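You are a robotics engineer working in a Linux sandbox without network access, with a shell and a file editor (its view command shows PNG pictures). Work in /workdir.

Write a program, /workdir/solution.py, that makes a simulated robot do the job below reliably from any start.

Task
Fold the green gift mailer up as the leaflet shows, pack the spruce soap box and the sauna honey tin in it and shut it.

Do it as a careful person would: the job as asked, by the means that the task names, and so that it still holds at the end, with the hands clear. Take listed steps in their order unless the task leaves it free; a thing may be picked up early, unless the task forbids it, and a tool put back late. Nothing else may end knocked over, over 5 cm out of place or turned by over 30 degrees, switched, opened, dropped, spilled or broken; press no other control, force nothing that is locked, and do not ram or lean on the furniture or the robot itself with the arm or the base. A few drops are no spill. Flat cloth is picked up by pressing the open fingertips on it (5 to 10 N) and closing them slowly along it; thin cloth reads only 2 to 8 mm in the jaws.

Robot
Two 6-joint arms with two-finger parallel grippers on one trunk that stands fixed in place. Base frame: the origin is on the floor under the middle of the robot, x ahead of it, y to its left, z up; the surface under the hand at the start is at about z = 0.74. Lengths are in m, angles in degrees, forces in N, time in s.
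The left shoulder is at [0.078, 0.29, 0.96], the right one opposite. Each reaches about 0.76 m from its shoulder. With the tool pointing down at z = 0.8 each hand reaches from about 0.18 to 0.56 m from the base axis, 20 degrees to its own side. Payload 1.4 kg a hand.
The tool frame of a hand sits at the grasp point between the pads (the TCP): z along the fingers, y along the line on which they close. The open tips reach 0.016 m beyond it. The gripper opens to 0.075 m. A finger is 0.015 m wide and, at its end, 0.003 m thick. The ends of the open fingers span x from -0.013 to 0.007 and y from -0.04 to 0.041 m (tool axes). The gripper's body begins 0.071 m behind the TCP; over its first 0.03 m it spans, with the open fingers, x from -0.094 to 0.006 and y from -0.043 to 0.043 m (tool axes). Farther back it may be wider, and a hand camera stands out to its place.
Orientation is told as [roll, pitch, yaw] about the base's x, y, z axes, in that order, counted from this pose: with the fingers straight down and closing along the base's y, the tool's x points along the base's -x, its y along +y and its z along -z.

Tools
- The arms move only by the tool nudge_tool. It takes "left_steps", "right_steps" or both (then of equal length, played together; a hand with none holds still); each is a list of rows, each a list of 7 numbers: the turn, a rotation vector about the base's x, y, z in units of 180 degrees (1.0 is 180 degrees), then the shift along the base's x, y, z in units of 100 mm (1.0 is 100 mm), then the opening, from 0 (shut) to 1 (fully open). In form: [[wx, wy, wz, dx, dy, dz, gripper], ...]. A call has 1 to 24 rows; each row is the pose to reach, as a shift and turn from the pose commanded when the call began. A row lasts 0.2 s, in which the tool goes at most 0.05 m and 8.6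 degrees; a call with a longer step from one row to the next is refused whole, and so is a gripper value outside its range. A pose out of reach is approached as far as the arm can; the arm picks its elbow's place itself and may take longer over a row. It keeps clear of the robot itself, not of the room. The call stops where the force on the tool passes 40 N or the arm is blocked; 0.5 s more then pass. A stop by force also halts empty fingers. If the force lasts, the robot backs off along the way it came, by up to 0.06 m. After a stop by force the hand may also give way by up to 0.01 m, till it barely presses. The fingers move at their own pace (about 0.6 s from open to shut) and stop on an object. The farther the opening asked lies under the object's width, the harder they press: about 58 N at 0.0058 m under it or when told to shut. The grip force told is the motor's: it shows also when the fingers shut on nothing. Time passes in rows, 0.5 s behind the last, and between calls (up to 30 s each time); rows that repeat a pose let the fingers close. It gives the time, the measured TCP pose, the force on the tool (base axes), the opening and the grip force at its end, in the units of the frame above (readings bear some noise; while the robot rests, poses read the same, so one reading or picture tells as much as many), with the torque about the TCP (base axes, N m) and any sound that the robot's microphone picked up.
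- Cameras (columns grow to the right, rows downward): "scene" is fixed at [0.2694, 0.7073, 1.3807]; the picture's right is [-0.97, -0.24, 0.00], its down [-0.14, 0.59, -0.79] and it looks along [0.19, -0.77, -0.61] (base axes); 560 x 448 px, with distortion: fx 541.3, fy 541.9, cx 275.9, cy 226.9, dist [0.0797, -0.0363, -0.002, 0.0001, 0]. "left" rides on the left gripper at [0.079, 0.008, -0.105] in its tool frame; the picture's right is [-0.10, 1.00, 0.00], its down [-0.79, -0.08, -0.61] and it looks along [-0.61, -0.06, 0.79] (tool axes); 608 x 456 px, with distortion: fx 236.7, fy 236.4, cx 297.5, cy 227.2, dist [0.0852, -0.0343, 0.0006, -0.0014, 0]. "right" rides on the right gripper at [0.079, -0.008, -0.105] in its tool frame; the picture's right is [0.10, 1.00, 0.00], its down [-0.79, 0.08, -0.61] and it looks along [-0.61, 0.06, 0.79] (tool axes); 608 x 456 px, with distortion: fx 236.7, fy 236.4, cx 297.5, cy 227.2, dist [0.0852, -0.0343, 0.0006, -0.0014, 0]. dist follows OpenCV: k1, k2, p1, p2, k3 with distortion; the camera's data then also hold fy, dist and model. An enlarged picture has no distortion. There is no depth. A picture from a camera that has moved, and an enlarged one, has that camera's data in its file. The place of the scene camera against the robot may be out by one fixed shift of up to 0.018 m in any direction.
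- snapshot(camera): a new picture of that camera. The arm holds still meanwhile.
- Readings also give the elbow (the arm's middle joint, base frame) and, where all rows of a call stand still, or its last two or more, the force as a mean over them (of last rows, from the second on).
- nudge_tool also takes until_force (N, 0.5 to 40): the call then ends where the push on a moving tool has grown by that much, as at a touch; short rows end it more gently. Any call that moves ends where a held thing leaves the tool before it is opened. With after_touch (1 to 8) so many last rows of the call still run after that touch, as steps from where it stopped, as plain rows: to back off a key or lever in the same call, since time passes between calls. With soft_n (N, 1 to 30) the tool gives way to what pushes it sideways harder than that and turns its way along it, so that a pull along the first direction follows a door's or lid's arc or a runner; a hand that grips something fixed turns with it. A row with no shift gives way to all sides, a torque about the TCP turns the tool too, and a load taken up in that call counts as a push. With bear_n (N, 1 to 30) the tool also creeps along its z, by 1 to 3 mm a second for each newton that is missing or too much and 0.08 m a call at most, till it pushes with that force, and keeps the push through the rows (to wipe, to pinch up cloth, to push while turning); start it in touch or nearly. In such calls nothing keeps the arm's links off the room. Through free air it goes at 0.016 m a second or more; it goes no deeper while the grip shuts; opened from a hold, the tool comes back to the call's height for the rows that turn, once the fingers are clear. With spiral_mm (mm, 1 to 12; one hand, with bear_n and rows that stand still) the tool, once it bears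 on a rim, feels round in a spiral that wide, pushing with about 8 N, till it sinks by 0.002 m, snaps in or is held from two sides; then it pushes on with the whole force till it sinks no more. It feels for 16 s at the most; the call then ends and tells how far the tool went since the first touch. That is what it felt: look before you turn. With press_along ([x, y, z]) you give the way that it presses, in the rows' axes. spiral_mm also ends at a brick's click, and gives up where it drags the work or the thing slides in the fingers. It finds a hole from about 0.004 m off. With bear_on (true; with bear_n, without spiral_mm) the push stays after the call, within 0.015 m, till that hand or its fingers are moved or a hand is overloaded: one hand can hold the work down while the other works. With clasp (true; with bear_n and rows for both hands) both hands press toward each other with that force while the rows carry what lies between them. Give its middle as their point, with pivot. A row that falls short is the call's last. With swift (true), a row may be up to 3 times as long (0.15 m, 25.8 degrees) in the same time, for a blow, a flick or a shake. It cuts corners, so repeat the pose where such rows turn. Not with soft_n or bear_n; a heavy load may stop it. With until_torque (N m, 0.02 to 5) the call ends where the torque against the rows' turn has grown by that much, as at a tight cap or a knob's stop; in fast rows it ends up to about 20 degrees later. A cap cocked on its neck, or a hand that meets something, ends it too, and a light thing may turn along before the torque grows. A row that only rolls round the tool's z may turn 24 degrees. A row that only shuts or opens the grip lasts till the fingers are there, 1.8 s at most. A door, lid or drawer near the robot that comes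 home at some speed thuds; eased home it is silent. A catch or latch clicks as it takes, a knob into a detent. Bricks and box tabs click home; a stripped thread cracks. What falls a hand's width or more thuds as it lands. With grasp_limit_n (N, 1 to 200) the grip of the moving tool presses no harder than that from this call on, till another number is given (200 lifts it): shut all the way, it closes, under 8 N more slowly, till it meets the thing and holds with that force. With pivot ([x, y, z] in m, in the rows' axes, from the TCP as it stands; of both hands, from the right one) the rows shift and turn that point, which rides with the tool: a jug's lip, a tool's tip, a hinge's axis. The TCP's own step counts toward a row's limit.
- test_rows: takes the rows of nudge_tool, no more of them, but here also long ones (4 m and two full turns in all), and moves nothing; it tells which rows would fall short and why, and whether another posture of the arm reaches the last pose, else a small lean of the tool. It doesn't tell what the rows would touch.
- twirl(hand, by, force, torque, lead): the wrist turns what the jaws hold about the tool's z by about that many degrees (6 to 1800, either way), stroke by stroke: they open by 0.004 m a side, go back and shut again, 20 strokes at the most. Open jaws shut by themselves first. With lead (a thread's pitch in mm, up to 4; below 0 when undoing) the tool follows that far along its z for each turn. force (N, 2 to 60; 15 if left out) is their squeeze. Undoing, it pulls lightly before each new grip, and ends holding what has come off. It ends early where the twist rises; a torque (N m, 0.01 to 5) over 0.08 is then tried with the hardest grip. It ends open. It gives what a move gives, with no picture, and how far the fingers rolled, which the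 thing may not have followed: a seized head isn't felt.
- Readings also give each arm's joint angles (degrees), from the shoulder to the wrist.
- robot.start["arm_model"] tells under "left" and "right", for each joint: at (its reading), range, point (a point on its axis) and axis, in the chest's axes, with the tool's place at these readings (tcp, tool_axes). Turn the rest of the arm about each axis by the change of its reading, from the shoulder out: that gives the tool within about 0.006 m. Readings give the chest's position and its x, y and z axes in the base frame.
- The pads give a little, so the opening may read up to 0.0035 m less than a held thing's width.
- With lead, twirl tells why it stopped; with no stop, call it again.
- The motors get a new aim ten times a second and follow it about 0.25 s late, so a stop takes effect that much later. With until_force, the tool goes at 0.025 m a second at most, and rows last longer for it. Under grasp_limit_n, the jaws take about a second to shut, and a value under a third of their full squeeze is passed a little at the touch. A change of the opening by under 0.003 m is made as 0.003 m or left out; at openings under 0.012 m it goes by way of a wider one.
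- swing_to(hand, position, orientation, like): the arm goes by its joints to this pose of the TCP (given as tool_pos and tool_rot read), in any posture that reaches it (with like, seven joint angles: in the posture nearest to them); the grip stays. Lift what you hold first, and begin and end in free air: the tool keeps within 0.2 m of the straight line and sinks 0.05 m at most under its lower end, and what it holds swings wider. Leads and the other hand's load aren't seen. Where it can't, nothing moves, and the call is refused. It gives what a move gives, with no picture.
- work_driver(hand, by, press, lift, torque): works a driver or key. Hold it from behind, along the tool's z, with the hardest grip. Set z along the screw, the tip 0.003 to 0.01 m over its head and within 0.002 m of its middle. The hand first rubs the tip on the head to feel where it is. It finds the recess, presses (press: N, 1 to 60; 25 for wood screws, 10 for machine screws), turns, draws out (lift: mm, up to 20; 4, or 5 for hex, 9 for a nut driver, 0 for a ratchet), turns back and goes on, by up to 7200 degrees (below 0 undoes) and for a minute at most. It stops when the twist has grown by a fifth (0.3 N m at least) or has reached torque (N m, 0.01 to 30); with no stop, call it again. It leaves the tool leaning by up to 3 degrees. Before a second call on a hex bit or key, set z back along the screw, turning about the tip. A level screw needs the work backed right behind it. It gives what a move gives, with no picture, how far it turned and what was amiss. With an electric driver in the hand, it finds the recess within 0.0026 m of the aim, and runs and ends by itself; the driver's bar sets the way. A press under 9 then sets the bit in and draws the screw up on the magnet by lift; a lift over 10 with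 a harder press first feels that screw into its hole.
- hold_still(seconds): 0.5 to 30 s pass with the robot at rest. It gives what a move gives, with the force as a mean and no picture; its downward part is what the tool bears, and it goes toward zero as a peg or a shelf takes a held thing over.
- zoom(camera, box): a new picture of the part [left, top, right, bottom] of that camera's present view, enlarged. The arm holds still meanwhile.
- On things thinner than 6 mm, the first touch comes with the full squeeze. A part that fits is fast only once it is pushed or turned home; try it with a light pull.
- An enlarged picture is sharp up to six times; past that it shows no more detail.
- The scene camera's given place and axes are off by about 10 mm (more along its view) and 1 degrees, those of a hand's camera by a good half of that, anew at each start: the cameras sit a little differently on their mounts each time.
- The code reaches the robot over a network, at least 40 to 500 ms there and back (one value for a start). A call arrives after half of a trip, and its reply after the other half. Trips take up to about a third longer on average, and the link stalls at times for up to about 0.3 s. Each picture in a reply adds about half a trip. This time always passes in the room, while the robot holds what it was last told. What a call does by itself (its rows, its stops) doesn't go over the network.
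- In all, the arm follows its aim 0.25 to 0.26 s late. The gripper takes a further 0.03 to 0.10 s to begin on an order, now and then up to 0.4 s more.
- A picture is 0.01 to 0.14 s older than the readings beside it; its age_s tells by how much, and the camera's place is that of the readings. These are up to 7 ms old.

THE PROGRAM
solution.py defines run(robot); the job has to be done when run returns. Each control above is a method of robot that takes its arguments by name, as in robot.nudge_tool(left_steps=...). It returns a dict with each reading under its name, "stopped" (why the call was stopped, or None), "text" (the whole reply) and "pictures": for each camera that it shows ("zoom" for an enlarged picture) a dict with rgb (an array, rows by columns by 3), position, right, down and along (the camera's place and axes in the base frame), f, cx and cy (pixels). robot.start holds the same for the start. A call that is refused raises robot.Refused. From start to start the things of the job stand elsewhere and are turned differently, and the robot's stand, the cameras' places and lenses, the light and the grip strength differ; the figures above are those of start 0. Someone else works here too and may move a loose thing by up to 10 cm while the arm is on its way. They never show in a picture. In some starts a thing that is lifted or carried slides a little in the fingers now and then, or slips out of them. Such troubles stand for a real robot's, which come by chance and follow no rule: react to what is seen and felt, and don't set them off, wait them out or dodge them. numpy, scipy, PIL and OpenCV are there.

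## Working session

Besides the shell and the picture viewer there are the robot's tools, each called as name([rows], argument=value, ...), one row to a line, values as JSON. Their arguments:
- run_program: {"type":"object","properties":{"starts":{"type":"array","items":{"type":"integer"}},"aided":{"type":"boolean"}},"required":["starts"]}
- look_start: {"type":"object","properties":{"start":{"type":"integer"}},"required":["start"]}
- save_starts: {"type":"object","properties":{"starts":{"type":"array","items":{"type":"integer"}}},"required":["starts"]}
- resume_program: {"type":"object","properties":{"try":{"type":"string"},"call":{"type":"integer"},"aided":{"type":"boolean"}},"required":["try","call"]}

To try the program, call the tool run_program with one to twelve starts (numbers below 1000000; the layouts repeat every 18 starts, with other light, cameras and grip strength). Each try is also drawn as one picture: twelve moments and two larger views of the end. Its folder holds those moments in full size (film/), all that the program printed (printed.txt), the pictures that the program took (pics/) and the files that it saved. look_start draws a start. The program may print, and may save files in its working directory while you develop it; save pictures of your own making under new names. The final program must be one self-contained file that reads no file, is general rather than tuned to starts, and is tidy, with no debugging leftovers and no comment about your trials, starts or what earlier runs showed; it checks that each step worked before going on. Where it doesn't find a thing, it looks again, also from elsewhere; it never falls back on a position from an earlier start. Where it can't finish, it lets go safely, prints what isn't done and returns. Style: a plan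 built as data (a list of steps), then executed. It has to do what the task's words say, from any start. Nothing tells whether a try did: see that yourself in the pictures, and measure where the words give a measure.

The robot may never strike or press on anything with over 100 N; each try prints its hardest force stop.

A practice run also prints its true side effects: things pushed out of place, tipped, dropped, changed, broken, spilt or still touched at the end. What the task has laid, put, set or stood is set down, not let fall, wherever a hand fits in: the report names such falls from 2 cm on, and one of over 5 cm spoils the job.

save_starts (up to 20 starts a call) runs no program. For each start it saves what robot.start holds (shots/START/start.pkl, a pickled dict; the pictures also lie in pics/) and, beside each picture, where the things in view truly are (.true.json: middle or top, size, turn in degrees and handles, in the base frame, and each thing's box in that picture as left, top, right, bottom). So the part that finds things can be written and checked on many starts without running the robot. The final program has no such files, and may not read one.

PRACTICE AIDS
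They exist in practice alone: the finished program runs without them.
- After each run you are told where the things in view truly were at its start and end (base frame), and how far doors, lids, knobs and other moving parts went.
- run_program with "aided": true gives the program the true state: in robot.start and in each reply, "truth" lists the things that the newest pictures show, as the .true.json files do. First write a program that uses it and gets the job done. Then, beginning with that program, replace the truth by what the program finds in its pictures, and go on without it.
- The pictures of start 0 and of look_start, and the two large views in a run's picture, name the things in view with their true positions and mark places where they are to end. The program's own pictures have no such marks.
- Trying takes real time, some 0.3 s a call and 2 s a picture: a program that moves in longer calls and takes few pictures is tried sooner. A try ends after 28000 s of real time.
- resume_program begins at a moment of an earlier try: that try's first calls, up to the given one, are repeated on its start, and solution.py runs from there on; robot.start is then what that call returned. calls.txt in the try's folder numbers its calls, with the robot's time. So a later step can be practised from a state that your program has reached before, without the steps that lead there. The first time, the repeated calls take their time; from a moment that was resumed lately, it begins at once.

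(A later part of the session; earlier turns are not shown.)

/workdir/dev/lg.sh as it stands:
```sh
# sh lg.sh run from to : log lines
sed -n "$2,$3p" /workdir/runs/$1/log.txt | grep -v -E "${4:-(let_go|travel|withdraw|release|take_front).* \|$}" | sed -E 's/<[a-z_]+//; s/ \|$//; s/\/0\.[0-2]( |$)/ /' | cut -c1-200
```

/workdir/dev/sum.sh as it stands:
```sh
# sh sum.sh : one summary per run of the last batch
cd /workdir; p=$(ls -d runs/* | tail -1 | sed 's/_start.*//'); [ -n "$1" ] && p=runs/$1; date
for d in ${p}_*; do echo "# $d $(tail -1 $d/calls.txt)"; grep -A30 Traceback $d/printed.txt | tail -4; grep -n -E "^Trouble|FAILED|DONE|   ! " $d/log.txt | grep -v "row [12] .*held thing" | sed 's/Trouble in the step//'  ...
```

run_program(starts=[40,41,42,43,44,45,47,48,50,52], aided=true)

```text
start 40: the program ran to its end; ended at 571 s after 476 calls; force stops 0; side effects: none; picture: runs/098_start40/film.png
truly, at the start (base frame, m): green gift mailer middle [0.295, -0.153, 0.741], turned -62.0 degrees; spruce soap box middle [0.368, 0.132, 0.753], turned -5.0 degrees; green gift mailer inside top [0.299, -0.152, 0.743], turned -62.0 degrees; sauna honey tin middle [0.383, 0.223, 0.753], turned -15.0 degrees; small order tray middle [0.375, 0.176, 0.745], turned -9.0 degrees; green gift mailer front wall middle [0.221, -0.193, 0.741], turned to 0.0 degrees (shut 90.0, open 0.0); green gift mailer left lid wing middle [0.397, 0.013, 0.741], turned to 0.0 degrees (shut 90.0, open 0.0); green gift mailer back wall middle [0.37, -0.114, 0.741], turned to -0.0 degrees (shut 90.0, open 0.0); green gift mailer right outer wall middle [0.352, -0.258, 0.741], turned to -0.0 degrees (shut 90.0, open 0.0); green gift mailer right front ear middle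 [0.273, -0.289, 0.741], turned to -0.0 degrees (shut 90.0, open 0.0); green gift mailer right back ear middle [0.42, -0.21, 0.741], turned to 0.0 degrees (shut 90.0, open 0.0); green gift mailer left outer wall middle [0.239, -0.049, 0.741], turned to -0.0 degrees (shut 90.0, open 0.0); green gift mailer right wall top middle [0.367, -0.288, 0.741], turned to 0.0 degrees (shut 90.0, open 0.0); green gift mailer left back ear middle [0.318, -0.018, 0.741], turned to 0.0 degrees (shut 90.0, open 0.0); green gift mailer left front ear middle [0.171, -0.097, 0.741], turned to -0.0 degrees (shut 90.0, open 0.0); green gift mailer left wall top middle [0.223, -0.019, 0.741], turned to 0.0 degrees (shut 90.0, open 0.0)
truly, at the end (base frame, m): green gift mailer middle [0.409, -0.061, 0.741], turned -99.0 degrees; spruce soap box middle [0.415, -0.098, 0.752], turned -9.0 degrees; green gift mailer inside top [0.413, -0.062, 0.743], turned -99.0 degrees; sauna honey tin middle [0.41, -0.028, 0.752], turned -12.0 degrees; green gift mailer right wall top middle [0.396, -0.145, 0.802], turned to 92.8 degrees (shut 90.0, open 0.0); green gift mailer right outer wall middle [0.395, -0.149, 0.772], turned to 89.6 degrees (shut 90.0, open 0.0); green gift mailer right lid wing middle [0.398, -0.137, 0.778], turned to 91.0 degrees (shut 90.0, open 0.0); green gift mailer right inner wall middle [0.396, -0.142, 0.772], turned to 86.5 degrees (shut 90.0, open 0.0); small order tray middle [0.375, 0.176, 0.745], turned -9.0 degrees; green gift mailer lid middle [0.409, -0.061, 0.8], turned to 91.5 degrees (shut 90.0, open 0.0); green gift mailer left wall top middle [0.422, 0.023, 0.802], turned to 92.7 degrees (shut 90.0, open 0.0); green gift mailer left outer wall middle [0.422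, 0.026, 0.772], turned to 89.6 degrees (shut 90.0, open 0.0); green gift mailer tuck flap middle [0.358, -0.053, 0.771], turned to 88.1 degrees (shut 90.0, open 0.0); green gift mailer front wall middle [0.355, -0.053, 0.772], turned to 89.4 degrees (shut 90.0, open 0.0); green gift mailer left inner wall middle [0.421, 0.019, 0.772], turned to 86.6 degrees (shut 90.0, open 0.0); green gift mailer back wall middle [0.462, -0.069, 0.772], turned to 91.0 degrees (shut 90.0, open 0.0)
truly, parts that move: green gift mailer front wall turns from 90 (shut) to 0 (open) degrees: 0 at the start, 0 to 150.8 on the way, 89.4 at the end; green gift mailer left lid wing turns from 90 (shut) to 0 (open) degrees: 0 at the start, -1.9 to 172 on the way, 93.3 at the end; green gift mailer back wall turns from 90 (shut) to 0 (open) degrees: -0 at the start, -0 to 156.1 on the way, 91 at the end; green gift mailer right outer wall turns from 90 (shut) to 0 (open) degrees: -0 at the start, -0 to 90.5 on the way, 89.6 at the end; green gift mailer right front ear turns from 90 (shut) to 0 (open) degrees: -0 at the start, -30.2 to 167.7 on the way, 89.5 at the end; green gift mailer right back ear turns from 90 (shut) to 0 (open) degrees: 0 at the start, -47.8 to 171.4 on the way, 89.5 at the end; green gift mailer left outer wall turns from 90 (shut) to 0 (open) degrees: -0 at the start, -0.1 to 90.5 on the way, 89.6 at the end; green gift mailer right wall top turns from 90 (shut) to 0 (open) degrees: 0 at the start, -0.2 to 99.6 on the way, 92.8 at the end

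start 41: the program ran to its end; ended at 755 s after 503 calls; force stops 0; side effects: none; picture: runs/098_start41/film.png
truly, at the start (base frame, m): green gift mailer middle [0.277, -0.071, 0.741], turned -64.0 degrees; spruce soap box middle [0.413, 0.25, 0.753], turned 34.0 degrees; green gift mailer inside top [0.28, -0.069, 0.743], turned -64.0 degrees; sauna honey tin middle [0.367, 0.331, 0.753], turned 24.0 degrees; water jug middle [0.435, 0.77, 0.912], turned -70.0 degrees; green gift mailer right inner wall middle [0.357, -0.238, 0.741], turned to 0.0 degrees (shut 90.0, open 0.0); green gift mailer right wall top middle [0.343, -0.208, 0.741], turned to 0.0 degrees (shut 90.0, open 0.0); green gift mailer right front ear middle [0.249, -0.204, 0.741], turned to -0.0 degrees (shut 90.0, open 0.0); green gift mailer right outer wall middle [0.328, -0.178, 0.741], turned to -0.0 degrees (shut 90.0, open 0.0); green gift mailer right back ear middle [0.399, -0.133, 0.741], turned to 0.0 degrees (shut 90.0, open 0.0); red t-shirt middle [0.503, -0.67, 0.772], its own corners (two of the hem, then the upper outer ends) [[0.424, -0.675, 0.741], [0.496, -0.666, 0.741], [0.553, -0.769, 0.741], [0.449, -0.594, 0.741]], the middle of its top edge [0.587, -0.693, 0.745], 21% lying open; green gift mailer front wall middle [0.201, -0.107, 0.741], turned to 0.0 degrees (shut 90.0, open 0.0); small order tray middle [0.391, 0.289, 0.745], turned 30.0 degrees; steamer switch middle [0.587, 0.858, 0.871], turned to -0.0 degrees (shut 0.0, open 16.0); cleansing sponge middle [0.42, 0.98, 0.854]; green gift mailer right lid wing middle [0.471, -0.088, 0.741], turned to 0.0 degrees (shut 90.0, open 0.0)
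truly, at the end (base frame, m): green gift mailer middle [0.374, -0.059, 0.741], turned -97.0 degrees; spruce soap box middle [0.38, -0.097, 0.752], turned -8.0 degrees; green gift mailer inside top [0.377, -0.06, 0.743], turned -97.0 degrees; sauna honey tin middle [0.38, -0.028, 0.752], turned 10.0 degrees; green gift mailer right wall top middle [0.363, -0.144, 0.802], turned to 92.4 degrees (shut 90.0, open 0.0); green gift mailer right outer wall middle [0.363, -0.147, 0.772], turned to 89.6 degrees (shut 90.0, open 0.0); green gift mailer right lid wing middle [0.365, -0.135, 0.778], turned to 91.5 degrees (shut 90.0, open 0.0); green gift mailer right inner wall middle [0.363, -0.14, 0.772], turned to 87.0 degrees (shut 90.0, open 0.0); green gift mailer left wall top middle [0.384, 0.025, 0.802], turned to 92.9 degrees (shut 90.0, open 0.0); green gift mailer lid middle [0.374, -0.059, 0.8], turned to 91.5 degrees (shut 90.0, open 0.0); green gift mailer left outer wall middle [0.384, 0.029, 0.772], turned to 89.6 degrees (shut 90.0, open 0.0); green gift mailer left inner wall middle [0.384, 0.022, 0.772], turned to 86.4 degrees (shut 90.0, open 0.0); green gift mailer left lid wing middle [0.384, 0.016, 0.778], turned to 91.9 degrees (shut 90.0, open 0.0); green gift mailer tuck flap middle [0.323, -0.053, 0.771], turned to 88.1 degrees (shut 90.0, open 0.0); green gift mailer front wall middle [0.32, -0.052, 0.772], turned to 89.4 degrees (shut 90.0, open 0.0); small order tray middle [0.391, 0.289, 0.745], turned 30.0 degrees
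truly, parts that move: green gift mailer right inner wall turns from 90 (shut) to 0 (open) degrees: 0 at the start, 0 to 110.9 on the way, 87 at the end; green gift mailer right wall top turns from 90 (shut) to 0 (open) degrees: 0 at the start, -0.2 to 99.4 on the way, 92.4 at the end; green gift mailer right front ear turns from 90 (shut) to 0 (open) degrees: -0 at the start, -63.2 to 166.8 on the way, 89.5 at the end; green gift mailer right outer wall turns from 90 (shut) to 0 (open) degrees: -0 at the start, -0 to 90.5 on the way, 89.6 at the end; green gift mailer right back ear turns from 90 (shut) to 0 (open) degrees: 0 at the start, -72.7 to 167.1 on the way, 89.5 at the end; green gift mailer front wall turns from 90 (shut) to 0 (open) degrees: 0 at the start, 0 to 161.1 on the way, 89.4 at the end; steamer switch turns from 0 (shut) to 16 (open) degrees: -0 at the start, -0 to -0 on the way, -0 at the end; green gift mailer right lid wing turns from 90 (shut) to 0 (open) degrees: 0 at the start, 0 to 172 on the way, 91.5 at the end

start 42: the program ran to its end; ended at 591 s after 486 calls; force stops 0; side effects: none; picture: runs/098_start42/film.png
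truly, at the start (base frame, m): green gift mailer middle [0.256, -0.075, 0.741], turned -86.0 degrees; spruce soap box middle [0.312, 0.234, 0.753], turned 23.0 degrees; green gift mailer inside top [0.26, -0.075, 0.743], turned -86.0 degrees; sauna honey tin middle [0.282, 0.322, 0.753], turned 13.0 degrees; small order tray middle [0.297, 0.277, 0.745], turned 19.0 degrees; green gift mailer left outer wall middle [0.247, 0.043, 0.741], turned to -0.0 degrees (shut 90.0, open 0.0); green gift mailer back wall middle [0.34, -0.069, 0.741], turned to -0.0 degrees (shut 90.0, open 0.0); green gift mailer left back ear middle [0.33, 0.039, 0.741], turned to 0.0 degrees (shut 90.0, open 0.0); green gift mailer left wall top middle [0.244, 0.077, 0.741], turned to 0.0 degrees (shut 90.0, open 0.0); green gift mailer front wall middle [0.172, -0.082, 0.741], turned to 0.0 degrees (shut 90.0, open 0.0); green gift mailer left front ear middle [0.164, 0.027, 0.741], turned to -0.0 degrees (shut 90.0, open 0.0); green gift mailer left inner wall middle [0.241, 0.11, 0.741], turned to 0.0 degrees (shut 90.0, open 0.0); green gift mailer lid middle [0.423, -0.063, 0.741], turned to -0.0 degrees (shut 90.0, open 0.0); green gift mailer left lid wing middle [0.415, 0.036, 0.741], turned to 0.0 degrees (shut 90.0, open 0.0); green gift mailer right outer wall middle [0.265, -0.194, 0.741], turned to -0.0 degrees (shut 90.0, open 0.0); green gift mailer right back ear middle [0.347, -0.178, 0.741], turned to 0.0 degrees (shut 90.0, open 0.0)
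truly, at the end (base frame, m): green gift mailer middle [0.399, -0.071, 0.741], turned -97.0 degrees; spruce soap box middle [0.406, -0.11, 0.752], turned -7.0 degrees; green gift mailer inside top [0.403, -0.072, 0.743], turned -97.0 degrees; sauna honey tin middle [0.404, -0.038, 0.752], turned 69.0 degrees; green gift mailer right wall top middle [0.389, -0.156, 0.802], turned to 92.8 degrees (shut 90.0, open 0.0); green gift mailer right outer wall middle [0.388, -0.159, 0.772], turned to 89.6 degrees (shut 90.0, open 0.0); green gift mailer right lid wing middle [0.391, -0.147, 0.778], turned to 92.5 degrees (shut 90.0, open 0.0); green gift mailer right inner wall middle [0.389, -0.152, 0.772], turned to 86.5 degrees (shut 90.0, open 0.0); green gift mailer left wall top middle [0.41, 0.013, 0.802], turned to 92.9 degrees (shut 90.0, open 0.0); green gift mailer lid middle [0.4, -0.072, 0.8], turned to 91.5 degrees (shut 90.0, open 0.0); green gift mailer left outer wall middle [0.41, 0.016, 0.772], turned to 89.6 degrees (shut 90.0, open 0.0); green gift mailer left inner wall middle [0.409, 0.009, 0.772], turned to 86.4 degrees (shut 90.0, open 0.0); green gift mailer left lid wing middle [0.41, 0.003, 0.778], turned to 93.2 degrees (shut 90.0, open 0.0); green gift mailer tuck flap middle [0.348, -0.065, 0.771], turned to 88.1 degrees (shut 90.0, open 0.0); green gift mailer front wall middle [0.345, -0.065, 0.772], turned to 89.4 degrees (shut 90.0, open 0.0); green gift mailer back wall middle [0.452, -0.078, 0.772], turned to 91.0 degrees (shut 90.0, open 0.0)
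truly, parts that move: green gift mailer left outer wall turns from 90 (shut) to 0 (open) degrees: -0 at the start, -0.1 to 90.5 on the way, 89.6 at the end; green gift mailer back wall turns from 90 (shut) to 0 (open) degrees: -0 at the start, -0 to 160.4 on the way, 91 at the end; green gift mailer left back ear turns from 90 (shut) to 0 (open) degrees: 0 at the start, -63.7 to 163 on the way, 90 at the end; green gift mailer left wall top turns from 90 (shut) to 0 (open) degrees: 0 at the start, -0.2 to 99.4 on the way, 92.9 at the end; green gift mailer front wall turns from 90 (shut) to 0 (open) degrees: 0 at the start, -0.2 to 159.1 on the way, 89.4 at the end; green gift mailer left front ear turns from 90 (shut) to 0 (open) degrees: -0 at the start, -56.7 to 168.8 on the way, 89.5 at the end; green gift mailer left inner wall turns from 90 (shut) to 0 (open) degrees: 0 at the start, 0 to 111.4 on the way, 86.4 at the end; green gift mailer lid turns from 90 (shut) to 0 (open) degrees: -0 at the start, -11.2 to 91.5 on the way, 91.5 at the end

start 43: the program ran to its end; ended at 630 s after 500 calls; force stops 0; side effects: none; picture: runs/098_start43/film.png
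truly, at the start (base frame, m): green gift mailer middle [0.251, -0.126, 0.741], turned -80.0 degrees; spruce soap box middle [0.311, 0.267, 0.753], turned -80.0 degrees; green gift mailer inside top [0.255, -0.125, 0.743], turned -80.0 degrees; sauna honey tin middle [0.403, 0.278, 0.753], turned -90.0 degrees; green gift mailer back wall middle [0.334, -0.111, 0.741], turned to -0.0 degrees (shut 90.0, open 0.0); green gift mailer left back ear middle [0.314, -0.004, 0.741], turned to 0.0 degrees (shut 90.0, open 0.0); green gift mailer lid middle [0.416, -0.096, 0.741], turned to -0.0 degrees (shut 90.0, open 0.0); green gift mailer left lid wing middle [0.399, 0.002, 0.741], turned to 0.0 degrees (shut 90.0, open 0.0); green gift mailer left outer wall middle [0.23, -0.008, 0.741], turned to -0.0 degrees (shut 90.0, open 0.0); green gift mailer right back ear middle [0.352, -0.218, 0.741], turned to 0.0 degrees (shut 90.0, open 0.0); green gift mailer left wall top middle [0.224, 0.025, 0.741], turned to 0.0 degrees (shut 90.0, open 0.0); water jug middle [0.435, 0.77, 0.912], turned -70.0 degrees; green gift mailer right lid wing middle [0.434, -0.194, 0.741], turned to 0.0 degrees (shut 90.0, open 0.0); green gift mailer tuck flap middle [0.494, -0.082, 0.741], turned to -0.0 degrees (shut 90.0, open 0.0); green gift mailer front wall middle [0.168, -0.14, 0.741], turned to -0.0 degrees (shut 90.0, open 0.0); green gift mailer right outer wall middle [0.272, -0.243, 0.741], turned to -0.0 degrees (shut 90.0, open 0.0)
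truly, at the end (base frame, m): green gift mailer middle [0.41, -0.105, 0.741], turned -99.0 degrees; spruce soap box middle [0.415, -0.141, 0.752], turned -11.0 degrees; sauna honey tin middle [0.421, 0.175, 0.749], turned -92.0 degrees; green gift mailer left wall top middle [0.424, -0.021, 0.803], turned to 80.0 degrees (shut 90.0, open 0.0); green gift mailer left outer wall middle [0.425, -0.018, 0.772], turned to 89.6 degrees (shut 90.0, open 0.0); green gift mailer left inner wall middle [0.424, -0.025, 0.774], turned to 99.2 degrees (shut 90.0, open 0.0); green gift mailer left back ear middle [0.454, -0.026, 0.771], turned to 89.5 degrees (shut 90.0, open 0.0); green gift mailer left lid wing middle [0.482, -0.017, 0.855], turned to -1.1 degrees (shut 90.0, open 0.0); green gift mailer front wall middle [0.357, -0.096, 0.772], turned to 90.2 degrees (shut 90.0, open 0.0); green gift mailer right lid wing middle [0.448, -0.213, 0.855], turned to 0.1 degrees (shut 90.0, open 0.0); green gift mailer right wall top middle [0.396, -0.189, 0.803], turned to 79.9 degrees (shut 90.0, open 0.0); green gift mailer lid middle [0.465, -0.114, 0.855], turned to -0.3 degrees (shut 90.0, open 0.0); green gift mailer back wall middle [0.464, -0.114, 0.772], turned to 89.5 degrees (shut 90.0, open 0.0); green gift mailer right outer wall middle [0.396, -0.193, 0.772], turned to 89.6 degrees (shut 90.0, open 0.0); green gift mailer right inner wall middle [0.397, -0.186, 0.774], turned to 99.4 degrees (shut 90.0, open 0.0); green gift mailer tuck flap middle [0.466, -0.115, 0.934], turned to 0.0 degrees (shut 90.0, open 0.0)
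truly, parts that move: green gift mailer back wall turns from 90 (shut) to 0 (open) degrees: -0 at the start, -0 to 157.6 on the way, 89.5 at the end; green gift mailer left back ear turns from 90 (shut) to 0 (open) degrees: 0 at the start, -52.5 to 163.6 on the way, 89.5 at the end; green gift mailer lid turns from 90 (shut) to 0 (open) degrees: -0 at the start, -0.5 to 2.3 on the way, -0.3 at the end; green gift mailer left lid wing turns from 90 (shut) to 0 (open) degrees: 0 at the start, -1.2 to 1.3 on the way, -1.1 at the end; green gift mailer left outer wall turns from 90 (shut) to 0 (open) degrees: -0 at the start, -0.1 to 90.5 on the way, 89.6 at the end; green gift mailer right back ear turns from 90 (shut) to 0 (open) degrees: 0 at the start, -52.5 to 164.7 on the way, 89.5 at the end; green gift mailer left wall top turns from 90 (shut) to 0 (open) degrees: 0 at the start, -0.3 to 99 on the way, 80 at the end; green gift mailer right lid wing turns from 90 (shut) to 0 (open) degrees: 0 at the start, 0 to 0.1 on the way, 0.1 at the end

start 44: the program ran to its end; ended at 581 s after 458 calls; force stops 0; side effects: none; picture: runs/098_start44/film.png
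truly, at the start (base frame, m): green gift mailer middle [0.216, -0.218, 0.741], turned -102.0 degrees; spruce soap box middle [0.29, 0.154, 0.753], turned -40.0 degrees; green gift mailer inside top [0.22, -0.219, 0.743], turned -102.0 degrees; sauna honey tin middle [0.355, 0.221, 0.753], turned -50.0 degrees; green gift mailer left inner wall middle [0.255, -0.036, 0.741], turned to 0.0 degrees (shut 90.0, open 0.0); green gift mailer left wall top middle [0.248, -0.069, 0.741], turned to 0.0 degrees (shut 90.0, open 0.0); small order tray middle [0.322, 0.186, 0.745], turned -44.0 degrees; green gift mailer lid middle [0.38, -0.254, 0.741], turned to -0.0 degrees (shut 90.0, open 0.0); green gift mailer right lid wing middle [0.359, -0.351, 0.741], turned to 0.0 degrees (shut 90.0, open 0.0); green gift mailer back wall middle [0.299, -0.236, 0.741], turned to -0.0 degrees (shut 90.0, open 0.0); green gift mailer left outer wall middle [0.241, -0.102, 0.741], turned to -0.0 degrees (shut 90.0, open 0.0); green gift mailer right back ear middle [0.274, -0.342, 0.741], turned to 0.0 degrees (shut 90.0, open 0.0); green gift mailer tuck flap middle [0.457, -0.271, 0.741], turned to -0.0 degrees (shut 90.0, open 0.0); green gift mailer left front ear middle [0.158, -0.094, 0.741], turned to -0.0 degrees (shut 90.0, open 0.0); green gift mailer left back ear middle [0.32, -0.13, 0.741], turned to 0.0 degrees (shut 90.0, open 0.0); green gift mailer left lid wing middle [0.401, -0.157, 0.741], turned to 0.0 degrees (shut 90.0, open 0.0)
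truly, at the end (base frame, m): green gift mailer middle [0.398, -0.06, 0.741], turned -97.0 degrees; spruce soap box middle [0.402, -0.096, 0.752], turned -4.0 degrees; green gift mailer inside top [0.402, -0.06, 0.743], turned -97.0 degrees; sauna honey tin middle [0.404, -0.026, 0.752], turned -34.0 degrees; green gift mailer right wall top middle [0.387, -0.144, 0.802], turned to 92.8 degrees (shut 90.0, open 0.0); green gift mailer right outer wall middle [0.387, -0.148, 0.772], turned to 89.6 degrees (shut 90.0, open 0.0); green gift mailer right lid wing middle [0.39, -0.136, 0.778], turned to 92.2 degrees (shut 90.0, open 0.0); green gift mailer right inner wall middle [0.388, -0.141, 0.772], turned to 86.6 degrees (shut 90.0, open 0.0); small order tray middle [0.322, 0.186, 0.745], turned -44.0 degrees; green gift mailer lid middle [0.399, -0.06, 0.8], turned to 91.5 degrees (shut 90.0, open 0.0); green gift mailer left wall top middle [0.409, 0.025, 0.802], turned to 92.6 degrees (shut 90.0, open 0.0); green gift mailer left outer wall middle [0.41, 0.028, 0.772], turned to 89.6 degrees (shut 90.0, open 0.0); green gift mailer tuck flap middle [0.347, -0.053, 0.771], turned to 88.1 degrees (shut 90.0, open 0.0); green gift mailer front wall middle [0.344, -0.053, 0.772], turned to 89.3 degrees (shut 90.0, open 0.0); green gift mailer left inner wall middle [0.409, 0.021, 0.772], turned to 86.7 degrees (shut 90.0, open 0.0); green gift mailer left lid wing middle [0.409, 0.015, 0.778], turned to 93.1 degrees (shut 90.0, open 0.0)
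truly, parts that move: green gift mailer left inner wall turns from 90 (shut) to 0 (open) degrees: 0 at the start, 0 to 111.9 on the way, 86.7 at the end; green gift mailer left wall top turns from 90 (shut) to 0 (open) degrees: 0 at the start, -0.3 to 98.5 on the way, 92.6 at the end; green gift mailer lid turns from 90 (shut) to 0 (open) degrees: -0 at the start, -10.2 to 91.5 on the way, 91.5 at the end; green gift mailer right lid wing turns from 90 (shut) to 0 (open) degrees: 0 at the start, 0 to 172 on the way, 92.2 at the end; green gift mailer back wall turns from 90 (shut) to 0 (open) degrees: -0 at the start, -0 to 156.8 on the way, 91.1 at the end; green gift mailer left outer wall turns from 90 (shut) to 0 (open) degrees: -0 at the start, -0.1 to 90.5 on the way, 89.6 at the end; green gift mailer right back ear turns from 90 (shut) to 0 (open) degrees: 0 at the start, -50.8 to 166.2 on the way, 89.5 at the end; green gift mailer tuck flap turns from 90 (shut) to 0 (open) degrees: -0 at the start, -3.4 to 125.1 on the way, 88.1 at the end

start 45: the program ran to its end; ended at 566 s after 458 calls; force stops 0; side effects: none; picture: runs/098_start45/film.png
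truly, at the start (base frame, m): green gift mailer middle [0.376, -0.231, 0.741], turned -76.0 degrees; spruce soap box middle [0.473, 0.122, 0.753], turned -99.0 degrees; green gift mailer inside top [0.38, -0.23, 0.743], turned -76.0 degrees; sauna honey tin middle [0.563, 0.101, 0.753], turned -109.0 degrees; green gift mailer front wall middle [0.294, -0.251, 0.741], turned to 0.0 degrees (shut 90.0, open 0.0); green gift mailer right front ear middle [0.321, -0.356, 0.741], turned to -0.0 degrees (shut 90.0, open 0.0); green gift mailer right outer wall middle [0.404, -0.346, 0.741], turned to -0.0 degrees (shut 90.0, open 0.0); green gift mailer right wall top middle [0.412, -0.379, 0.741], turned to 0.0 degrees (shut 90.0, open 0.0); green gift mailer left front ear middle [0.269, -0.145, 0.741], turned to -0.0 degrees (shut 90.0, open 0.0); green gift mailer back wall middle [0.458, -0.211, 0.741], turned to -0.0 degrees (shut 90.0, open 0.0); green gift mailer left outer wall middle [0.348, -0.115, 0.741], turned to -0.0 degrees (shut 90.0, open 0.0); green gift mailer right back ear middle [0.482, -0.317, 0.741], turned to 0.0 degrees (shut 90.0, open 0.0); green gift mailer right inner wall middle [0.42, -0.412, 0.741], turned to 0.0 degrees (shut 90.0, open 0.0); green gift mailer left wall top middle [0.34, -0.082, 0.741], turned to 0.0 degrees (shut 90.0, open 0.0); green gift mailer left back ear middle [0.431, -0.106, 0.741], turned to 0.0 degrees (shut 90.0, open 0.0); green gift mailer left inner wall middle [0.332, -0.05, 0.741], turned to 0.0 degrees (shut 90.0, open 0.0)
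truly, at the end (base frame, m): green gift mailer middle [0.382, -0.074, 0.741], turned -99.0 degrees; spruce soap box middle [0.388, -0.107, 0.752], turned -8.0 degrees; green gift mailer inside top [0.386, -0.075, 0.743], turned -99.0 degrees; sauna honey tin middle [0.39, -0.039, 0.752], turned -98.0 degrees; green gift mailer right wall top middle [0.368, -0.158, 0.802], turned to 92.7 degrees (shut 90.0, open 0.0); green gift mailer right outer wall middle [0.368, -0.162, 0.772], turned to 89.6 degrees (shut 90.0, open 0.0); green gift mailer right lid wing middle [0.371, -0.15, 0.778], turned to 90.2 degrees (shut 90.0, open 0.0); green gift mailer right inner wall middle [0.369, -0.155, 0.772], turned to 86.6 degrees (shut 90.0, open 0.0); green gift mailer left wall top middle [0.396, 0.01, 0.802], turned to 92.8 degrees (shut 90.0, open 0.0); green gift mailer lid middle [0.382, -0.074, 0.8], turned to 91.5 degrees (shut 90.0, open 0.0); green gift mailer left outer wall middle [0.396, 0.013, 0.772], turned to 89.6 degrees (shut 90.0, open 0.0); green gift mailer left inner wall middle [0.395, 0.006, 0.772], turned to 86.6 degrees (shut 90.0, open 0.0); green gift mailer left lid wing middle [0.396, 0.001, 0.778], turned to 90.4 degrees (shut 90.0, open 0.0); green gift mailer tuck flap middle [0.331, -0.066, 0.771], turned to 88.1 degrees (shut 90.0, open 0.0); green gift mailer front wall middle [0.328, -0.066, 0.772], turned to 89.4 degrees (shut 90.0, open 0.0); green gift mailer back wall middle [0.435, -0.083, 0.772], turned to 91.0 degrees (shut 90.0, open 0.0)
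truly, parts that move: green gift mailer front wall turns from 90 (shut) to 0 (open) degrees: 0 at the start, 0 to 157.1 on the way, 89.4 at the end; green gift mailer right front ear turns from 90 (shut) to 0 (open) degrees: -0 at the start, -50.7 to 165.6 on the way, 89.5 at the end; green gift mailer right outer wall turns from 90 (shut) to 0 (open) degrees: -0 at the start, -0 to 90.5 on the way, 89.6 at the end; green gift mailer right wall top turns from 90 (shut) to 0 (open) degrees: 0 at the start, -0.2 to 99.9 on the way, 92.7 at the end; green gift mailer left front ear turns from 90 (shut) to 0 (open) degrees: -0 at the start, -50.7 to 168.8 on the way, 89.5 at the end; green gift mailer back wall turns from 90 (shut) to 0 (open) degrees: -0 at the start, -0 to 161.8 on the way, 91 at the end; green gift mailer left outer wall turns from 90 (shut) to 0 (open) degrees: -0 at the start, -0.4 to 90.4 on the way, 89.6 at the end; green gift mailer right back ear turns from 90 (shut) to 0 (open) degrees: 0 at the start, -68.8 to 168.4 on the way, 89.5 at the end

start 47: the program ran to its end; ended at 583 s after 454 calls; force stops 0; side effects: none; picture: runs/098_start47/film.png
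truly, at the start (base frame, m): green gift mailer middle [0.372, -0.132, 0.741], turned -99.0 degrees; spruce soap box middle [0.311, 0.17, 0.753], turned -54.0 degrees; green gift mailer inside top [0.376, -0.132, 0.743], turned -99.0 degrees; sauna honey tin middle [0.39, 0.219, 0.753], turned -64.0 degrees; green gift mailer right outer wall middle [0.352, -0.249, 0.741], turned to -0.0 degrees (shut 90.0, open 0.0); green gift mailer front wall middle [0.289, -0.118, 0.741], turned to 0.0 degrees (shut 90.0, open 0.0); green gift mailer right front ear middle [0.272, -0.225, 0.741], turned to -0.0 degrees (shut 90.0, open 0.0); green gift mailer back wall middle [0.455, -0.146, 0.741], turned to -0.0 degrees (shut 90.0, open 0.0); green gift mailer right wall top middle [0.346, -0.282, 0.741], turned to 0.0 degrees (shut 90.0, open 0.0); green gift mailer right back ear middle [0.436, -0.253, 0.741], turned to 0.0 degrees (shut 90.0, open 0.0); green gift mailer right inner wall middle [0.341, -0.315, 0.741], turned to 0.0 degrees (shut 90.0, open 0.0); green gift mailer left outer wall middle [0.391, -0.014, 0.741], turned to -0.0 degrees (shut 90.0, open 0.0); green gift mailer left front ear middle [0.308, -0.011, 0.741], turned to -0.0 degrees (shut 90.0, open 0.0); green gift mailer left back ear middle [0.472, -0.038, 0.741], turned to 0.0 degrees (shut 90.0, open 0.0); green gift mailer lid middle [0.537, -0.159, 0.741], turned to -0.0 degrees (shut 90.0, open 0.0); green gift mailer right lid wing middle [0.521, -0.257, 0.741], turned to 0.0 degrees (shut 90.0, open 0.0)
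truly, at the end (base frame, m): green gift mailer middle [0.392, -0.077, 0.741], turned -100.0 degrees; spruce soap box middle [0.398, -0.111, 0.752], turned -10.0 degrees; green gift mailer inside top [0.396, -0.077, 0.743], turned -100.0 degrees; sauna honey tin middle [0.399, -0.04, 0.752], turned -61.0 degrees; green gift mailer right wall top middle [0.378, -0.161, 0.803], turned to 80.5 degrees (shut 90.0, open 0.0); green gift mailer right outer wall middle [0.378, -0.164, 0.772], turned to 89.6 degrees (shut 90.0, open 0.0); green gift mailer right lid wing middle [0.381, -0.153, 0.778], turned to 90.3 degrees (shut 90.0, open 0.0); green gift mailer right inner wall middle [0.379, -0.157, 0.774], turned to 98.8 degrees (shut 90.0, open 0.0); small order tray middle [0.349, 0.193, 0.745], turned -58.0 degrees; green gift mailer left wall top middle [0.407, 0.007, 0.803], turned to 80.7 degrees (shut 90.0, open 0.0); green gift mailer lid middle [0.393, -0.077, 0.8], turned to 91.5 degrees (shut 90.0, open 0.0); green gift mailer left outer wall middle [0.407, 0.011, 0.772], turned to 89.6 degrees (shut 90.0, open 0.0); green gift mailer left inner wall middle [0.406, 0.004, 0.774], turned to 98.5 degrees (shut 90.0, open 0.0); green gift mailer left lid wing middle [0.406, -0.002, 0.778], turned to 93.1 degrees (shut 90.0, open 0.0); green gift mailer tuck flap middle [0.342, -0.068, 0.771], turned to 88.1 degrees (shut 90.0, open 0.0); green gift mailer front wall middle [0.339, -0.068, 0.772], turned to 89.4 degrees (shut 90.0, open 0.0)
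truly, parts that move: green gift mailer right outer wall turns from 90 (shut) to 0 (open) degrees: -0 at the start, -0 to 90.4 on the way, 89.6 at the end; green gift mailer front wall turns from 90 (shut) to 0 (open) degrees: 0 at the start, 0 to 156.1 on the way, 89.4 at the end; green gift mailer right front ear turns from 90 (shut) to 0 (open) degrees: -0 at the start, -47.2 to 167.1 on the way, 89.5 at the end; green gift mailer back wall turns from 90 (shut) to 0 (open) degrees: -0 at the start, -0 to 157.6 on the way, 91 at the end; green gift mailer right wall top turns from 90 (shut) to 0 (open) degrees: 0 at the start, -0.3 to 98.7 on the way, 80.5 at the end; green gift mailer right back ear turns from 90 (shut) to 0 (open) degrees: 0 at the start, -53.6 to 166.2 on the way, 89.5 at the end; green gift mailer right inner wall turns from 90 (shut) to 0 (open) degrees: 0 at the start, -0.1 to 107.8 on the way, 98.8 at the end; green gift mailer left outer wall turns from 90 (shut) to 0 (open) degrees: -0 at the start, -0 to 90.5 on the way, 89.6 at the end

start 48: the program ran to its end; ended at 746 s after 500 calls; force stops 0; side effects: none; picture: runs/098_start48/film.png
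truly, at the start (base frame, m): green gift mailer middle [0.388, -0.031, 0.741], turned -112.0 degrees; spruce soap box middle [0.525, 0.338, 0.753], turned -114.0 degrees; green gift mailer inside top [0.392, -0.033, 0.743], turned -112.0 degrees; sauna honey tin middle [0.607, 0.294, 0.753], turned -124.0 degrees; green gift mailer right inner wall middle [0.318, -0.204, 0.741], turned to 0.0 degrees (shut 90.0, open 0.0); green gift mailer right wall top middle [0.33, -0.173, 0.741], turned to 0.0 degrees (shut 90.0, open 0.0); green gift mailer right outer wall middle [0.343, -0.142, 0.741], turned to -0.0 degrees (shut 90.0, open 0.0); green gift mailer right back ear middle [0.424, -0.163, 0.741], turned to 0.0 degrees (shut 90.0, open 0.0); water jug middle [0.535, 0.82, 0.912], turned -70.0 degrees; green gift mailer right front ear middle [0.27, -0.101, 0.741], turned to -0.0 degrees (shut 90.0, open 0.0); green gift mailer right lid wing middle [0.506, -0.187, 0.741], turned to 0.0 degrees (shut 90.0, open 0.0); red t-shirt middle [0.603, -0.62, 0.772], its own corners (two of the hem, then the upper outer ends) [[0.524, -0.625, 0.741], [0.596, -0.616, 0.741], [0.653, -0.719, 0.741], [0.548, -0.544, 0.741]], the middle of its top edge [0.687, -0.643, 0.745], 21% lying open; small order tray middle [0.565, 0.317, 0.745], turned -118.0 degrees; green gift mailer back wall middle [0.466, -0.063, 0.741], turned to -0.0 degrees (shut 90.0, open 0.0)
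truly, at the end (base frame, m): green gift mailer middle [0.413, -0.063, 0.741], turned -105.0 degrees; spruce soap box middle [0.412, -0.106, 0.752], turned 164.0 degrees; green gift mailer inside top [0.417, -0.064, 0.743], turned -105.0 degrees; sauna honey tin middle [0.426, -0.035, 0.752], turned -139.0 degrees; green gift mailer right wall top middle [0.391, -0.146, 0.802], turned to 91.9 degrees (shut 90.0, open 0.0); green gift mailer right outer wall middle [0.391, -0.149, 0.772], turned to 89.6 degrees (shut 90.0, open 0.0); green gift mailer right lid wing middle [0.395, -0.136, 0.778], turned to 94.6 degrees (shut 90.0, open 0.0); green gift mailer right front ear middle [0.362, -0.138, 0.771], turned to 89.5 degrees (shut 90.0, open 0.0); green gift mailer lid middle [0.413, -0.064, 0.8], turned to 91.5 degrees (shut 90.0, open 0.0); green gift mailer left wall top middle [0.434, 0.019, 0.802], turned to 94.6 degrees (shut 90.0, open 0.0); green gift mailer left outer wall middle [0.435, 0.022, 0.772], turned to 89.6 degrees (shut 90.0, open 0.0); green gift mailer tuck flap middle [0.363, -0.05, 0.771], turned to 88.1 degrees (shut 90.0, open 0.0); green gift mailer front wall middle [0.36, -0.05, 0.772], turned to 89.4 degrees (shut 90.0, open 0.0); green gift mailer left inner wall middle [0.433, 0.015, 0.772], turned to 84.8 degrees (shut 90.0, open 0.0); green gift mailer left lid wing middle [0.433, 0.01, 0.778], turned to 92.3 degrees (shut 90.0, open 0.0); green gift mailer back wall middle [0.465, -0.077, 0.772], turned to 91.1 degrees (shut 90.0, open 0.0)
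truly, parts that move: green gift mailer right inner wall turns from 90 (shut) to 0 (open) degrees: 0 at the start, -0.2 to 111 on the way, 87.4 at the end; green gift mailer right wall top turns from 90 (shut) to 0 (open) degrees: 0 at the start, -0.3 to 99.6 on the way, 91.9 at the end; green gift mailer right outer wall turns from 90 (shut) to 0 (open) degrees: -0 at the start, -0 to 90.5 on the way, 89.6 at the end; green gift mailer right back ear turns from 90 (shut) to 0 (open) degrees: 0 at the start, -71.8 to 165.8 on the way, 89.5 at the end; green gift mailer right front ear turns from 90 (shut) to 0 (open) degrees: -0 at the start, -32.5 to 169.6 on the way, 89.5 at the end; green gift mailer right lid wing turns from 90 (shut) to 0 (open) degrees: 0 at the start, 0 to 172 on the way, 94.6 at the end; green gift mailer back wall turns from 90 (shut) to 0 (open) degrees: -0 at the start, -0 to 162.3 on the way, 91.1 at the end; green gift mailer left inner wall turns from 90 (shut) to 0 (open) degrees: 0 at the start, 0 to 111.8 on the way, 84.8 at the end

start 50: the program ran to its end; ended at 545 s after 458 calls; force stops 0; side effects: none; picture: runs/098_start50/film.png
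truly, at the start (base frame, m): green gift mailer middle [0.301, -0.071, 0.741], turned -77.0 degrees; spruce soap box middle [0.384, 0.279, 0.753], turned -129.0 degrees; green gift mailer inside top [0.305, -0.07, 0.743], turned -77.0 degrees; sauna honey tin middle [0.452, 0.215, 0.753], turned -139.0 degrees; green gift mailer right outer wall middle [0.327, -0.187, 0.741], turned to -0.0 degrees (shut 90.0, open 0.0); green gift mailer back wall middle [0.383, -0.053, 0.741], turned to -0.0 degrees (shut 90.0, open 0.0); small order tray middle [0.417, 0.248, 0.745], turned -133.0 degrees; green gift mailer front wall middle [0.219, -0.09, 0.741], turned to -0.0 degrees (shut 90.0, open 0.0); green gift mailer right back ear middle [0.406, -0.159, 0.741], turned to 0.0 degrees (shut 90.0, open 0.0); green gift mailer right front ear middle [0.244, -0.196, 0.741], turned to -0.0 degrees (shut 90.0, open 0.0); green gift mailer right wall top middle [0.335, -0.22, 0.741], turned to 0.0 degrees (shut 90.0, open 0.0); green gift mailer left inner wall middle [0.26, 0.11, 0.741], turned to 0.0 degrees (shut 90.0, open 0.0); green gift mailer right inner wall middle [0.342, -0.253, 0.741], turned to 0.0 degrees (shut 90.0, open 0.0); green gift mailer left wall top middle [0.267, 0.078, 0.741], turned to 0.0 degrees (shut 90.0, open 0.0); green gift mailer left back ear middle [0.358, 0.053, 0.741], turned to 0.0 degrees (shut 90.0, open 0.0); green gift mailer left outer wall middle [0.275, 0.045, 0.741], turned to -0.0 degrees (shut 90.0, open 0.0)
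truly, at the end (base frame, m): green gift mailer middle [0.399, -0.075, 0.741], turned -100.0 degrees; spruce soap box middle [0.405, -0.108, 0.752], turned 170.0 degrees; green gift mailer inside top [0.403, -0.075, 0.743], turned -100.0 degrees; sauna honey tin middle [0.407, -0.042, 0.752], turned -138.0 degrees; green gift mailer right wall top middle [0.385, -0.159, 0.802], turned to 92.7 degrees (shut 90.0, open 0.0); green gift mailer right outer wall middle [0.384, -0.162, 0.772], turned to 89.6 degrees (shut 90.0, open 0.0); green gift mailer right lid wing middle [0.387, -0.151, 0.778], turned to 90.6 degrees (shut 90.0, open 0.0); green gift mailer right inner wall middle [0.386, -0.155, 0.772], turned to 86.6 degrees (shut 90.0, open 0.0); green gift mailer left wall top middle [0.413, 0.009, 0.802], turned to 92.8 degrees (shut 90.0, open 0.0); green gift mailer lid middle [0.4, -0.075, 0.8], turned to 91.5 degrees (shut 90.0, open 0.0); small order tray middle [0.417, 0.248, 0.745], turned -133.0 degrees; green gift mailer left outer wall middle [0.414, 0.012, 0.772], turned to 89.6 degrees (shut 90.0, open 0.0); green gift mailer tuck flap middle [0.349, -0.066, 0.771], turned to 88.1 degrees (shut 90.0, open 0.0); green gift mailer front wall middle [0.346, -0.066, 0.772], turned to 89.4 degrees (shut 90.0, open 0.0); green gift mailer left inner wall middle [0.413, 0.005, 0.772], turned to 86.5 degrees (shut 90.0, open 0.0); green gift mailer left lid wing middle [0.413, 0.0, 0.778], turned to 92.5 degrees (shut 90.0, open 0.0)
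truly, parts that move: green gift mailer right outer wall turns from 90 (shut) to 0 (open) degrees: -0 at the start, -0 to 90.5 on the way, 89.6 at the end; green gift mailer back wall turns from 90 (shut) to 0 (open) degrees: -0 at the start, -0 to 161.8 on the way, 91 at the end; green gift mailer front wall turns from 90 (shut) to 0 (open) degrees: -0 at the start, -0 to 156.6 on the way, 89.4 at the end; green gift mailer right back ear turns from 90 (shut) to 0 (open) degrees: 0 at the start, -68.2 to 164.3 on the way, 89.5 at the end; green gift mailer right front ear turns from 90 (shut) to 0 (open) degrees: -0 at the start, -48.6 to 168.8 on the way, 89.5 at the end; green gift mailer right wall top turns from 90 (shut) to 0 (open) degrees: 0 at the start, -0.2 to 98.7 on the way, 92.7 at the end; green gift mailer left inner wall turns from 90 (shut) to 0 (open) degrees: 0 at the start, 0 to 111.2 on the way, 86.5 at the end; green gift mailer right inner wall turns from 90 (shut) to 0 (open) degrees: 0 at the start, -0.1 to 112.3 on the way, 86.6 at the end

start 52: the program ran to its end; ended at 630 s after 568 calls; force stops 0; side effects: none; picture: runs/098_start52/film.png
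truly, at the start (base frame, m): green gift mailer middle [0.284, -0.105, 0.741], turned -79.0 degrees; spruce soap box middle [0.294, 0.262, 0.753], turned -99.0 degrees; green gift mailer inside top [0.287, -0.104, 0.743], turned -79.0 degrees; sauna honey tin middle [0.385, 0.24, 0.753], turned -109.0 degrees; green gift mailer front wall middle [0.201, -0.121, 0.741], turned to 0.0 degrees (shut 90.0, open 0.0); green gift mailer back wall middle [0.367, -0.089, 0.741], turned to -0.0 degrees (shut 90.0, open 0.0); green gift mailer left outer wall middle [0.261, 0.012, 0.741], turned to -0.0 degrees (shut 90.0, open 0.0); small order tray middle [0.338, 0.251, 0.745], turned -103.0 degrees; green gift mailer left front ear middle [0.181, -0.014, 0.741], turned to -0.0 degrees (shut 90.0, open 0.0); green gift mailer left back ear middle [0.344, 0.018, 0.741], turned to 0.0 degrees (shut 90.0, open 0.0); green gift mailer left wall top middle [0.254, 0.045, 0.741], turned to 0.0 degrees (shut 90.0, open 0.0); green gift mailer right outer wall middle [0.306, -0.222, 0.741], turned to -0.0 degrees (shut 90.0, open 0.0); green gift mailer right front ear middle [0.223, -0.228, 0.741], turned to -0.0 degrees (shut 90.0, open 0.0); green gift mailer right back ear middle [0.386, -0.196, 0.741], turned to 0.0 degrees (shut 90.0, open 0.0); green gift mailer left inner wall middle [0.248, 0.078, 0.741], turned to 0.0 degrees (shut 90.0, open 0.0); green gift mailer lid middle [0.448, -0.073, 0.741], turned to -0.0 degrees (shut 90.0, open 0.0)
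truly, at the end (base frame, m): green gift mailer middle [0.433, -0.059, 0.741], turned -95.0 degrees; spruce soap box middle [0.44, -0.091, 0.752], turned -7.0 degrees; green gift mailer inside top [0.437, -0.059, 0.743], turned -95.0 degrees; sauna honey tin middle [0.426, -0.027, 0.752], turned -104.0 degrees; green gift mailer right wall top middle [0.425, -0.144, 0.803], turned to 79.9 degrees (shut 90.0, open 0.0); green gift mailer right outer wall middle [0.425, -0.147, 0.772], turned to 89.6 degrees (shut 90.0, open 0.0); green gift mailer right inner wall middle [0.425, -0.14, 0.774], turned to 99.3 degrees (shut 90.0, open 0.0); green gift mailer right lid wing middle [0.427, -0.134, 0.778], turned to 95.0 degrees (shut 90.0, open 0.0); green gift mailer left wall top middle [0.44, 0.026, 0.802], turned to 93.0 degrees (shut 90.0, open 0.0); green gift mailer lid middle [0.433, -0.059, 0.8], turned to 91.5 degrees (shut 90.0, open 0.0); green gift mailer left outer wall middle [0.44, 0.029, 0.772], turned to 89.6 degrees (shut 90.0, open 0.0); green gift mailer left inner wall middle [0.44, 0.022, 0.772], turned to 86.4 degrees (shut 90.0, open 0.0); small order tray middle [0.338, 0.251, 0.745], turned -103.0 degrees; green gift mailer left lid wing middle [0.44, 0.017, 0.778], turned to 92.0 degrees (shut 90.0, open 0.0); green gift mailer tuck flap middle [0.381, -0.054, 0.771], turned to 88.1 degrees (shut 90.0, open 0.0); green gift mailer front wall middle [0.378, -0.054, 0.772], turned to 89.3 degrees (shut 90.0, open 0.0)
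truly, parts that move: green gift mailer front wall turns from 90 (shut) to 0 (open) degrees: 0 at the start, -0.1 to 156.9 on the way, 89.3 at the end; green gift mailer back wall turns from 90 (shut) to 0 (open) degrees: -0 at the start, -0 to 159 on the way, 91.1 at the end; green gift mailer left outer wall turns from 90 (shut) to 0 (open) degrees: -0 at the start, -0.1 to 90.5 on the way, 89.6 at the end; green gift mailer left front ear turns from 90 (shut) to 0 (open) degrees: -0 at the start, -49.5 to 169.1 on the way, 89.5 at the end; green gift mailer left back ear turns from 90 (shut) to 0 (open) degrees: 0 at the start, -59 to 167.2 on the way, 89.9 at the end; green gift mailer left wall top turns from 90 (shut) to 0 (open) degrees: 0 at the start, -0.3 to 99.3 on the way, 93 at the end; green gift mailer right outer wall turns from 90 (shut) to 0 (open) degrees: -0 at the start, -0.1 to 90.5 on the way, 89.6 at the end; green gift mailer right front ear turns from 90 (shut) to 0 (open) degrees: -0 at the start, -49.5 to 171.1 on the way, 89.5 at the end
```

```bash
cd /workdir/dev && sh sum.sh
```

```text
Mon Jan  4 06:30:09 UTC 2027
# runs/098_start40 476 571.1 s zoom
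450:DONE
 B=89 F=89 lbe=91 lfe=90 li=86 lo=90 lt=94 lw=94 L=92 rbe=90 rfe=90 ri=86 ro=90 rt=94 rw=91 T=88 408,-62,0,-8,0
# runs/098_start41 503 754.9 s zoom
473:DONE
 B=91 F=90 lbe=90 lfe=90 li=86 lo=90 lt=94 lw=92 L=90 rbe=90 rfe=90 ri=87 ro=89 rt=94 rw=92 T=90 374,-59,0,-7,0
# runs/098_start42 486 591.2 s zoom
459:DONE
 B=91 F=90 lbe=90 lfe=89 li=86 lo=90 lt=94 lw=94 L=92 rbe=89 rfe=89 ri=86 ro=90 rt=94 rw=93 T=88 399,-72,0,-7,0
# runs/098_start43 500 629.9 s zoom
336:   ! stopped in row 7 (left hand): the held thing left the tool; the commanded pose is now the measured one []
338: "pack the sauna honey tin": the sauna honey tin has left the jaws.
378: "pack the sauna honey tin": the sauna honey tin has left the jaws.
422: "pack the sauna honey tin": the sauna honey tin has left the jaws.
454: "pack the sauna honey tin": the sauna honey tin has left the jaws.
476:FAILED 17 pack the sauna honey tin
 B=88 F=92 lbe=90 lfe=89 li=100 lo=90 lt=80 L=0 rbe=90 rfe=90 ri=101 ro=90 rt=80 407,-91,1,-11,0
# runs/098_start44 458 580.9 s zoom
317: "pack the sauna honey tin": the fingers have come down on the sauna honey tin.
436:DONE
 B=91 F=89 lbe=90 lfe=89 li=87 lo=90 lt=93 lw=93 L=91 rbe=89 rfe=89 ri=86 ro=90 rt=94 rw=93 T=88 399,-60,0,-8,0
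# runs/098_start45 458 566.1 s zoom
435:DONE
 B=91 F=91 lbe=89 lfe=89 li=86 lo=90 lt=94 lw=91 L=92 rbe=90 rfe=90 ri=86 ro=90 rt=94 rw=91 T=88 382,-74,0,-9,0
# runs/098_start47 454 583.1 s zoom
432:DONE
 B=91 F=91 lbe=90 lfe=90 li=100 lo=90 lt=80 lw=93 L=92 rbe=90 rfe=90 ri=100 ro=90 rt=80 rw=91 T=88 393,-77,0,-10,0
# runs/098_start48 500 745.5 s zoom
407:   ! stopped in row 6 (right hand): the held thing left the tool; the commanded pose is now the measured one []
427: "shut the lid": the lid has not stayed shut.
473:DONE
 B=91 F=90 lbe=90 lfe=91 li=86 lo=90 lt=94 lw=92 L=90 rbe=90 rfe=90 ri=87 ro=90 rt=93 rw=95 T=90 414,-64,0,-15,0
# runs/098_start50 458 545.3 s zoom
437:DONE
 B=89 F=89 lbe=89 lfe=90 li=86 lo=90 lt=94 lw=93 L=90 rbe=89 rfe=90 ri=86 ro=90 rt=94 rw=91 T=89 397,-76,0,-9,0
# runs/098_start52 568 630.2 s zoom
56: "slide the blank there": the blank does not follow the hands.
524:DONE
 B=89 F=89 lbe=90 lfe=90 li=86 lo=90 lt=94 lw=92 L=92 rbe=91 rfe=90 ri=101 ro=90 rt=80 rw=95 T=88 432,-60,0,-5,0
```

```bash
cd /workdir/dev && sh lg.sh 098_start43 322 425 "(let_go|travel|withdraw|release|take_front|set_down|touch_down).* \|$" | cut -c1-150
```

```text
344 pack l -24,-39,116 e4,-4,0 F3,-3,0 g58 
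346  look l 0.72 d-2,1,-3 W408,-103,-13
348 packed l -34,130,131 e0,0,-1 F4,-2,0 g74 
== ckpt 16 call 349 t=453.8 pack the spruce soap box | B=88 F=92 lbe=90 lfe=89 li=100 lo=90 lt=80 L=0 rbe=90 rfe=90 ri=101 ro=90 rt=80 407,-91,1,-11,0
352  find sauna  409,268,22 403,278,-90
353 pick l -91,361,35 e-9,0,-2 F0,0,0 g74 
354  find sauna  405,267,-17 403,278,-90
355 pick l -84,362,14 e-2,1,-1 F-1,-1,2 g74 
356 pick l -83,363,9 e-1,1,0 F0,0,1 g74 
357 pick l -81,362,9 e1,1,0 F-2,0,0 g52/10.9
   ! stopped in row 7 (left hand): the held thing left the tool; the commanded pose is now the measured one []
358 pack l -23,159,65 e1,34,-32 F-1,1,0 g36 | TIN(414,181,8,-96,0)
Trouble in the step "pack the sauna honey tin": the sauna honey tin has left the jaws.
379  find sauna  414,173,-16 414,181,-96
381  find sauna  416,173,24 414,181,-96
382 pick l -68,270,35 e-14,0,-2 F0,-1,2 g74 
383  find sauna  407,176,38 414,181,-96
384 pick l -59,270,36 e-5,0,-1 F1,0,0 g7 
395 pick l -56,269,33 e-2,-1,2 F0,1,2 g74 
396 pick l -61,269,15 e-7,-1,0 F0,-1,1 g74 
397 pick l -60,269,8 e-5,-1,-1 F0,1,2 g74/0.3
398 pick l -57,271,9 e-2,1,0 F-4,0,6 g55/7.9
399 pack l -23,121,105 e1,-4,1 F-4,2,0 g34 
Trouble in the step "pack the sauna honey tin": the sauna honey tin has left the jaws.
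421 let_go l -29,126,7 e-5,-1,1 F0,1,4 g30 | M(409,-103,0,-10,0) SOAP(415,-139,11,-11,0)
426  find sauna  417,171,24 416,182,-93
427 pick l -64,268,35 e-12,-1,-2 F0,1,1 g74 
428  find sauna  None 416,182,-93
429 pick l -56,267,36 e-4,-2,-1 F1,-1,1 g8 
440 pick l -54,267,31 e-2,-2,0 F-1,1,2 g74 
441 pick l -58,268,15 e-6,-1,0 F0,-1,2 g74 
442 pick l -57,266,9 e-5,-3,0 F0,0,2 g74 
443 pick l -57,268,9 e-4,-2,0 F-3,0,9 g54/10.4 | TRAY(357,265,4,-85,0)
444 pack l -23,120,105 e1,-4,2 F-3,2,1 g32 
Trouble in the step "pack the sauna honey tin": the sauna honey tin has left the jaws.
```

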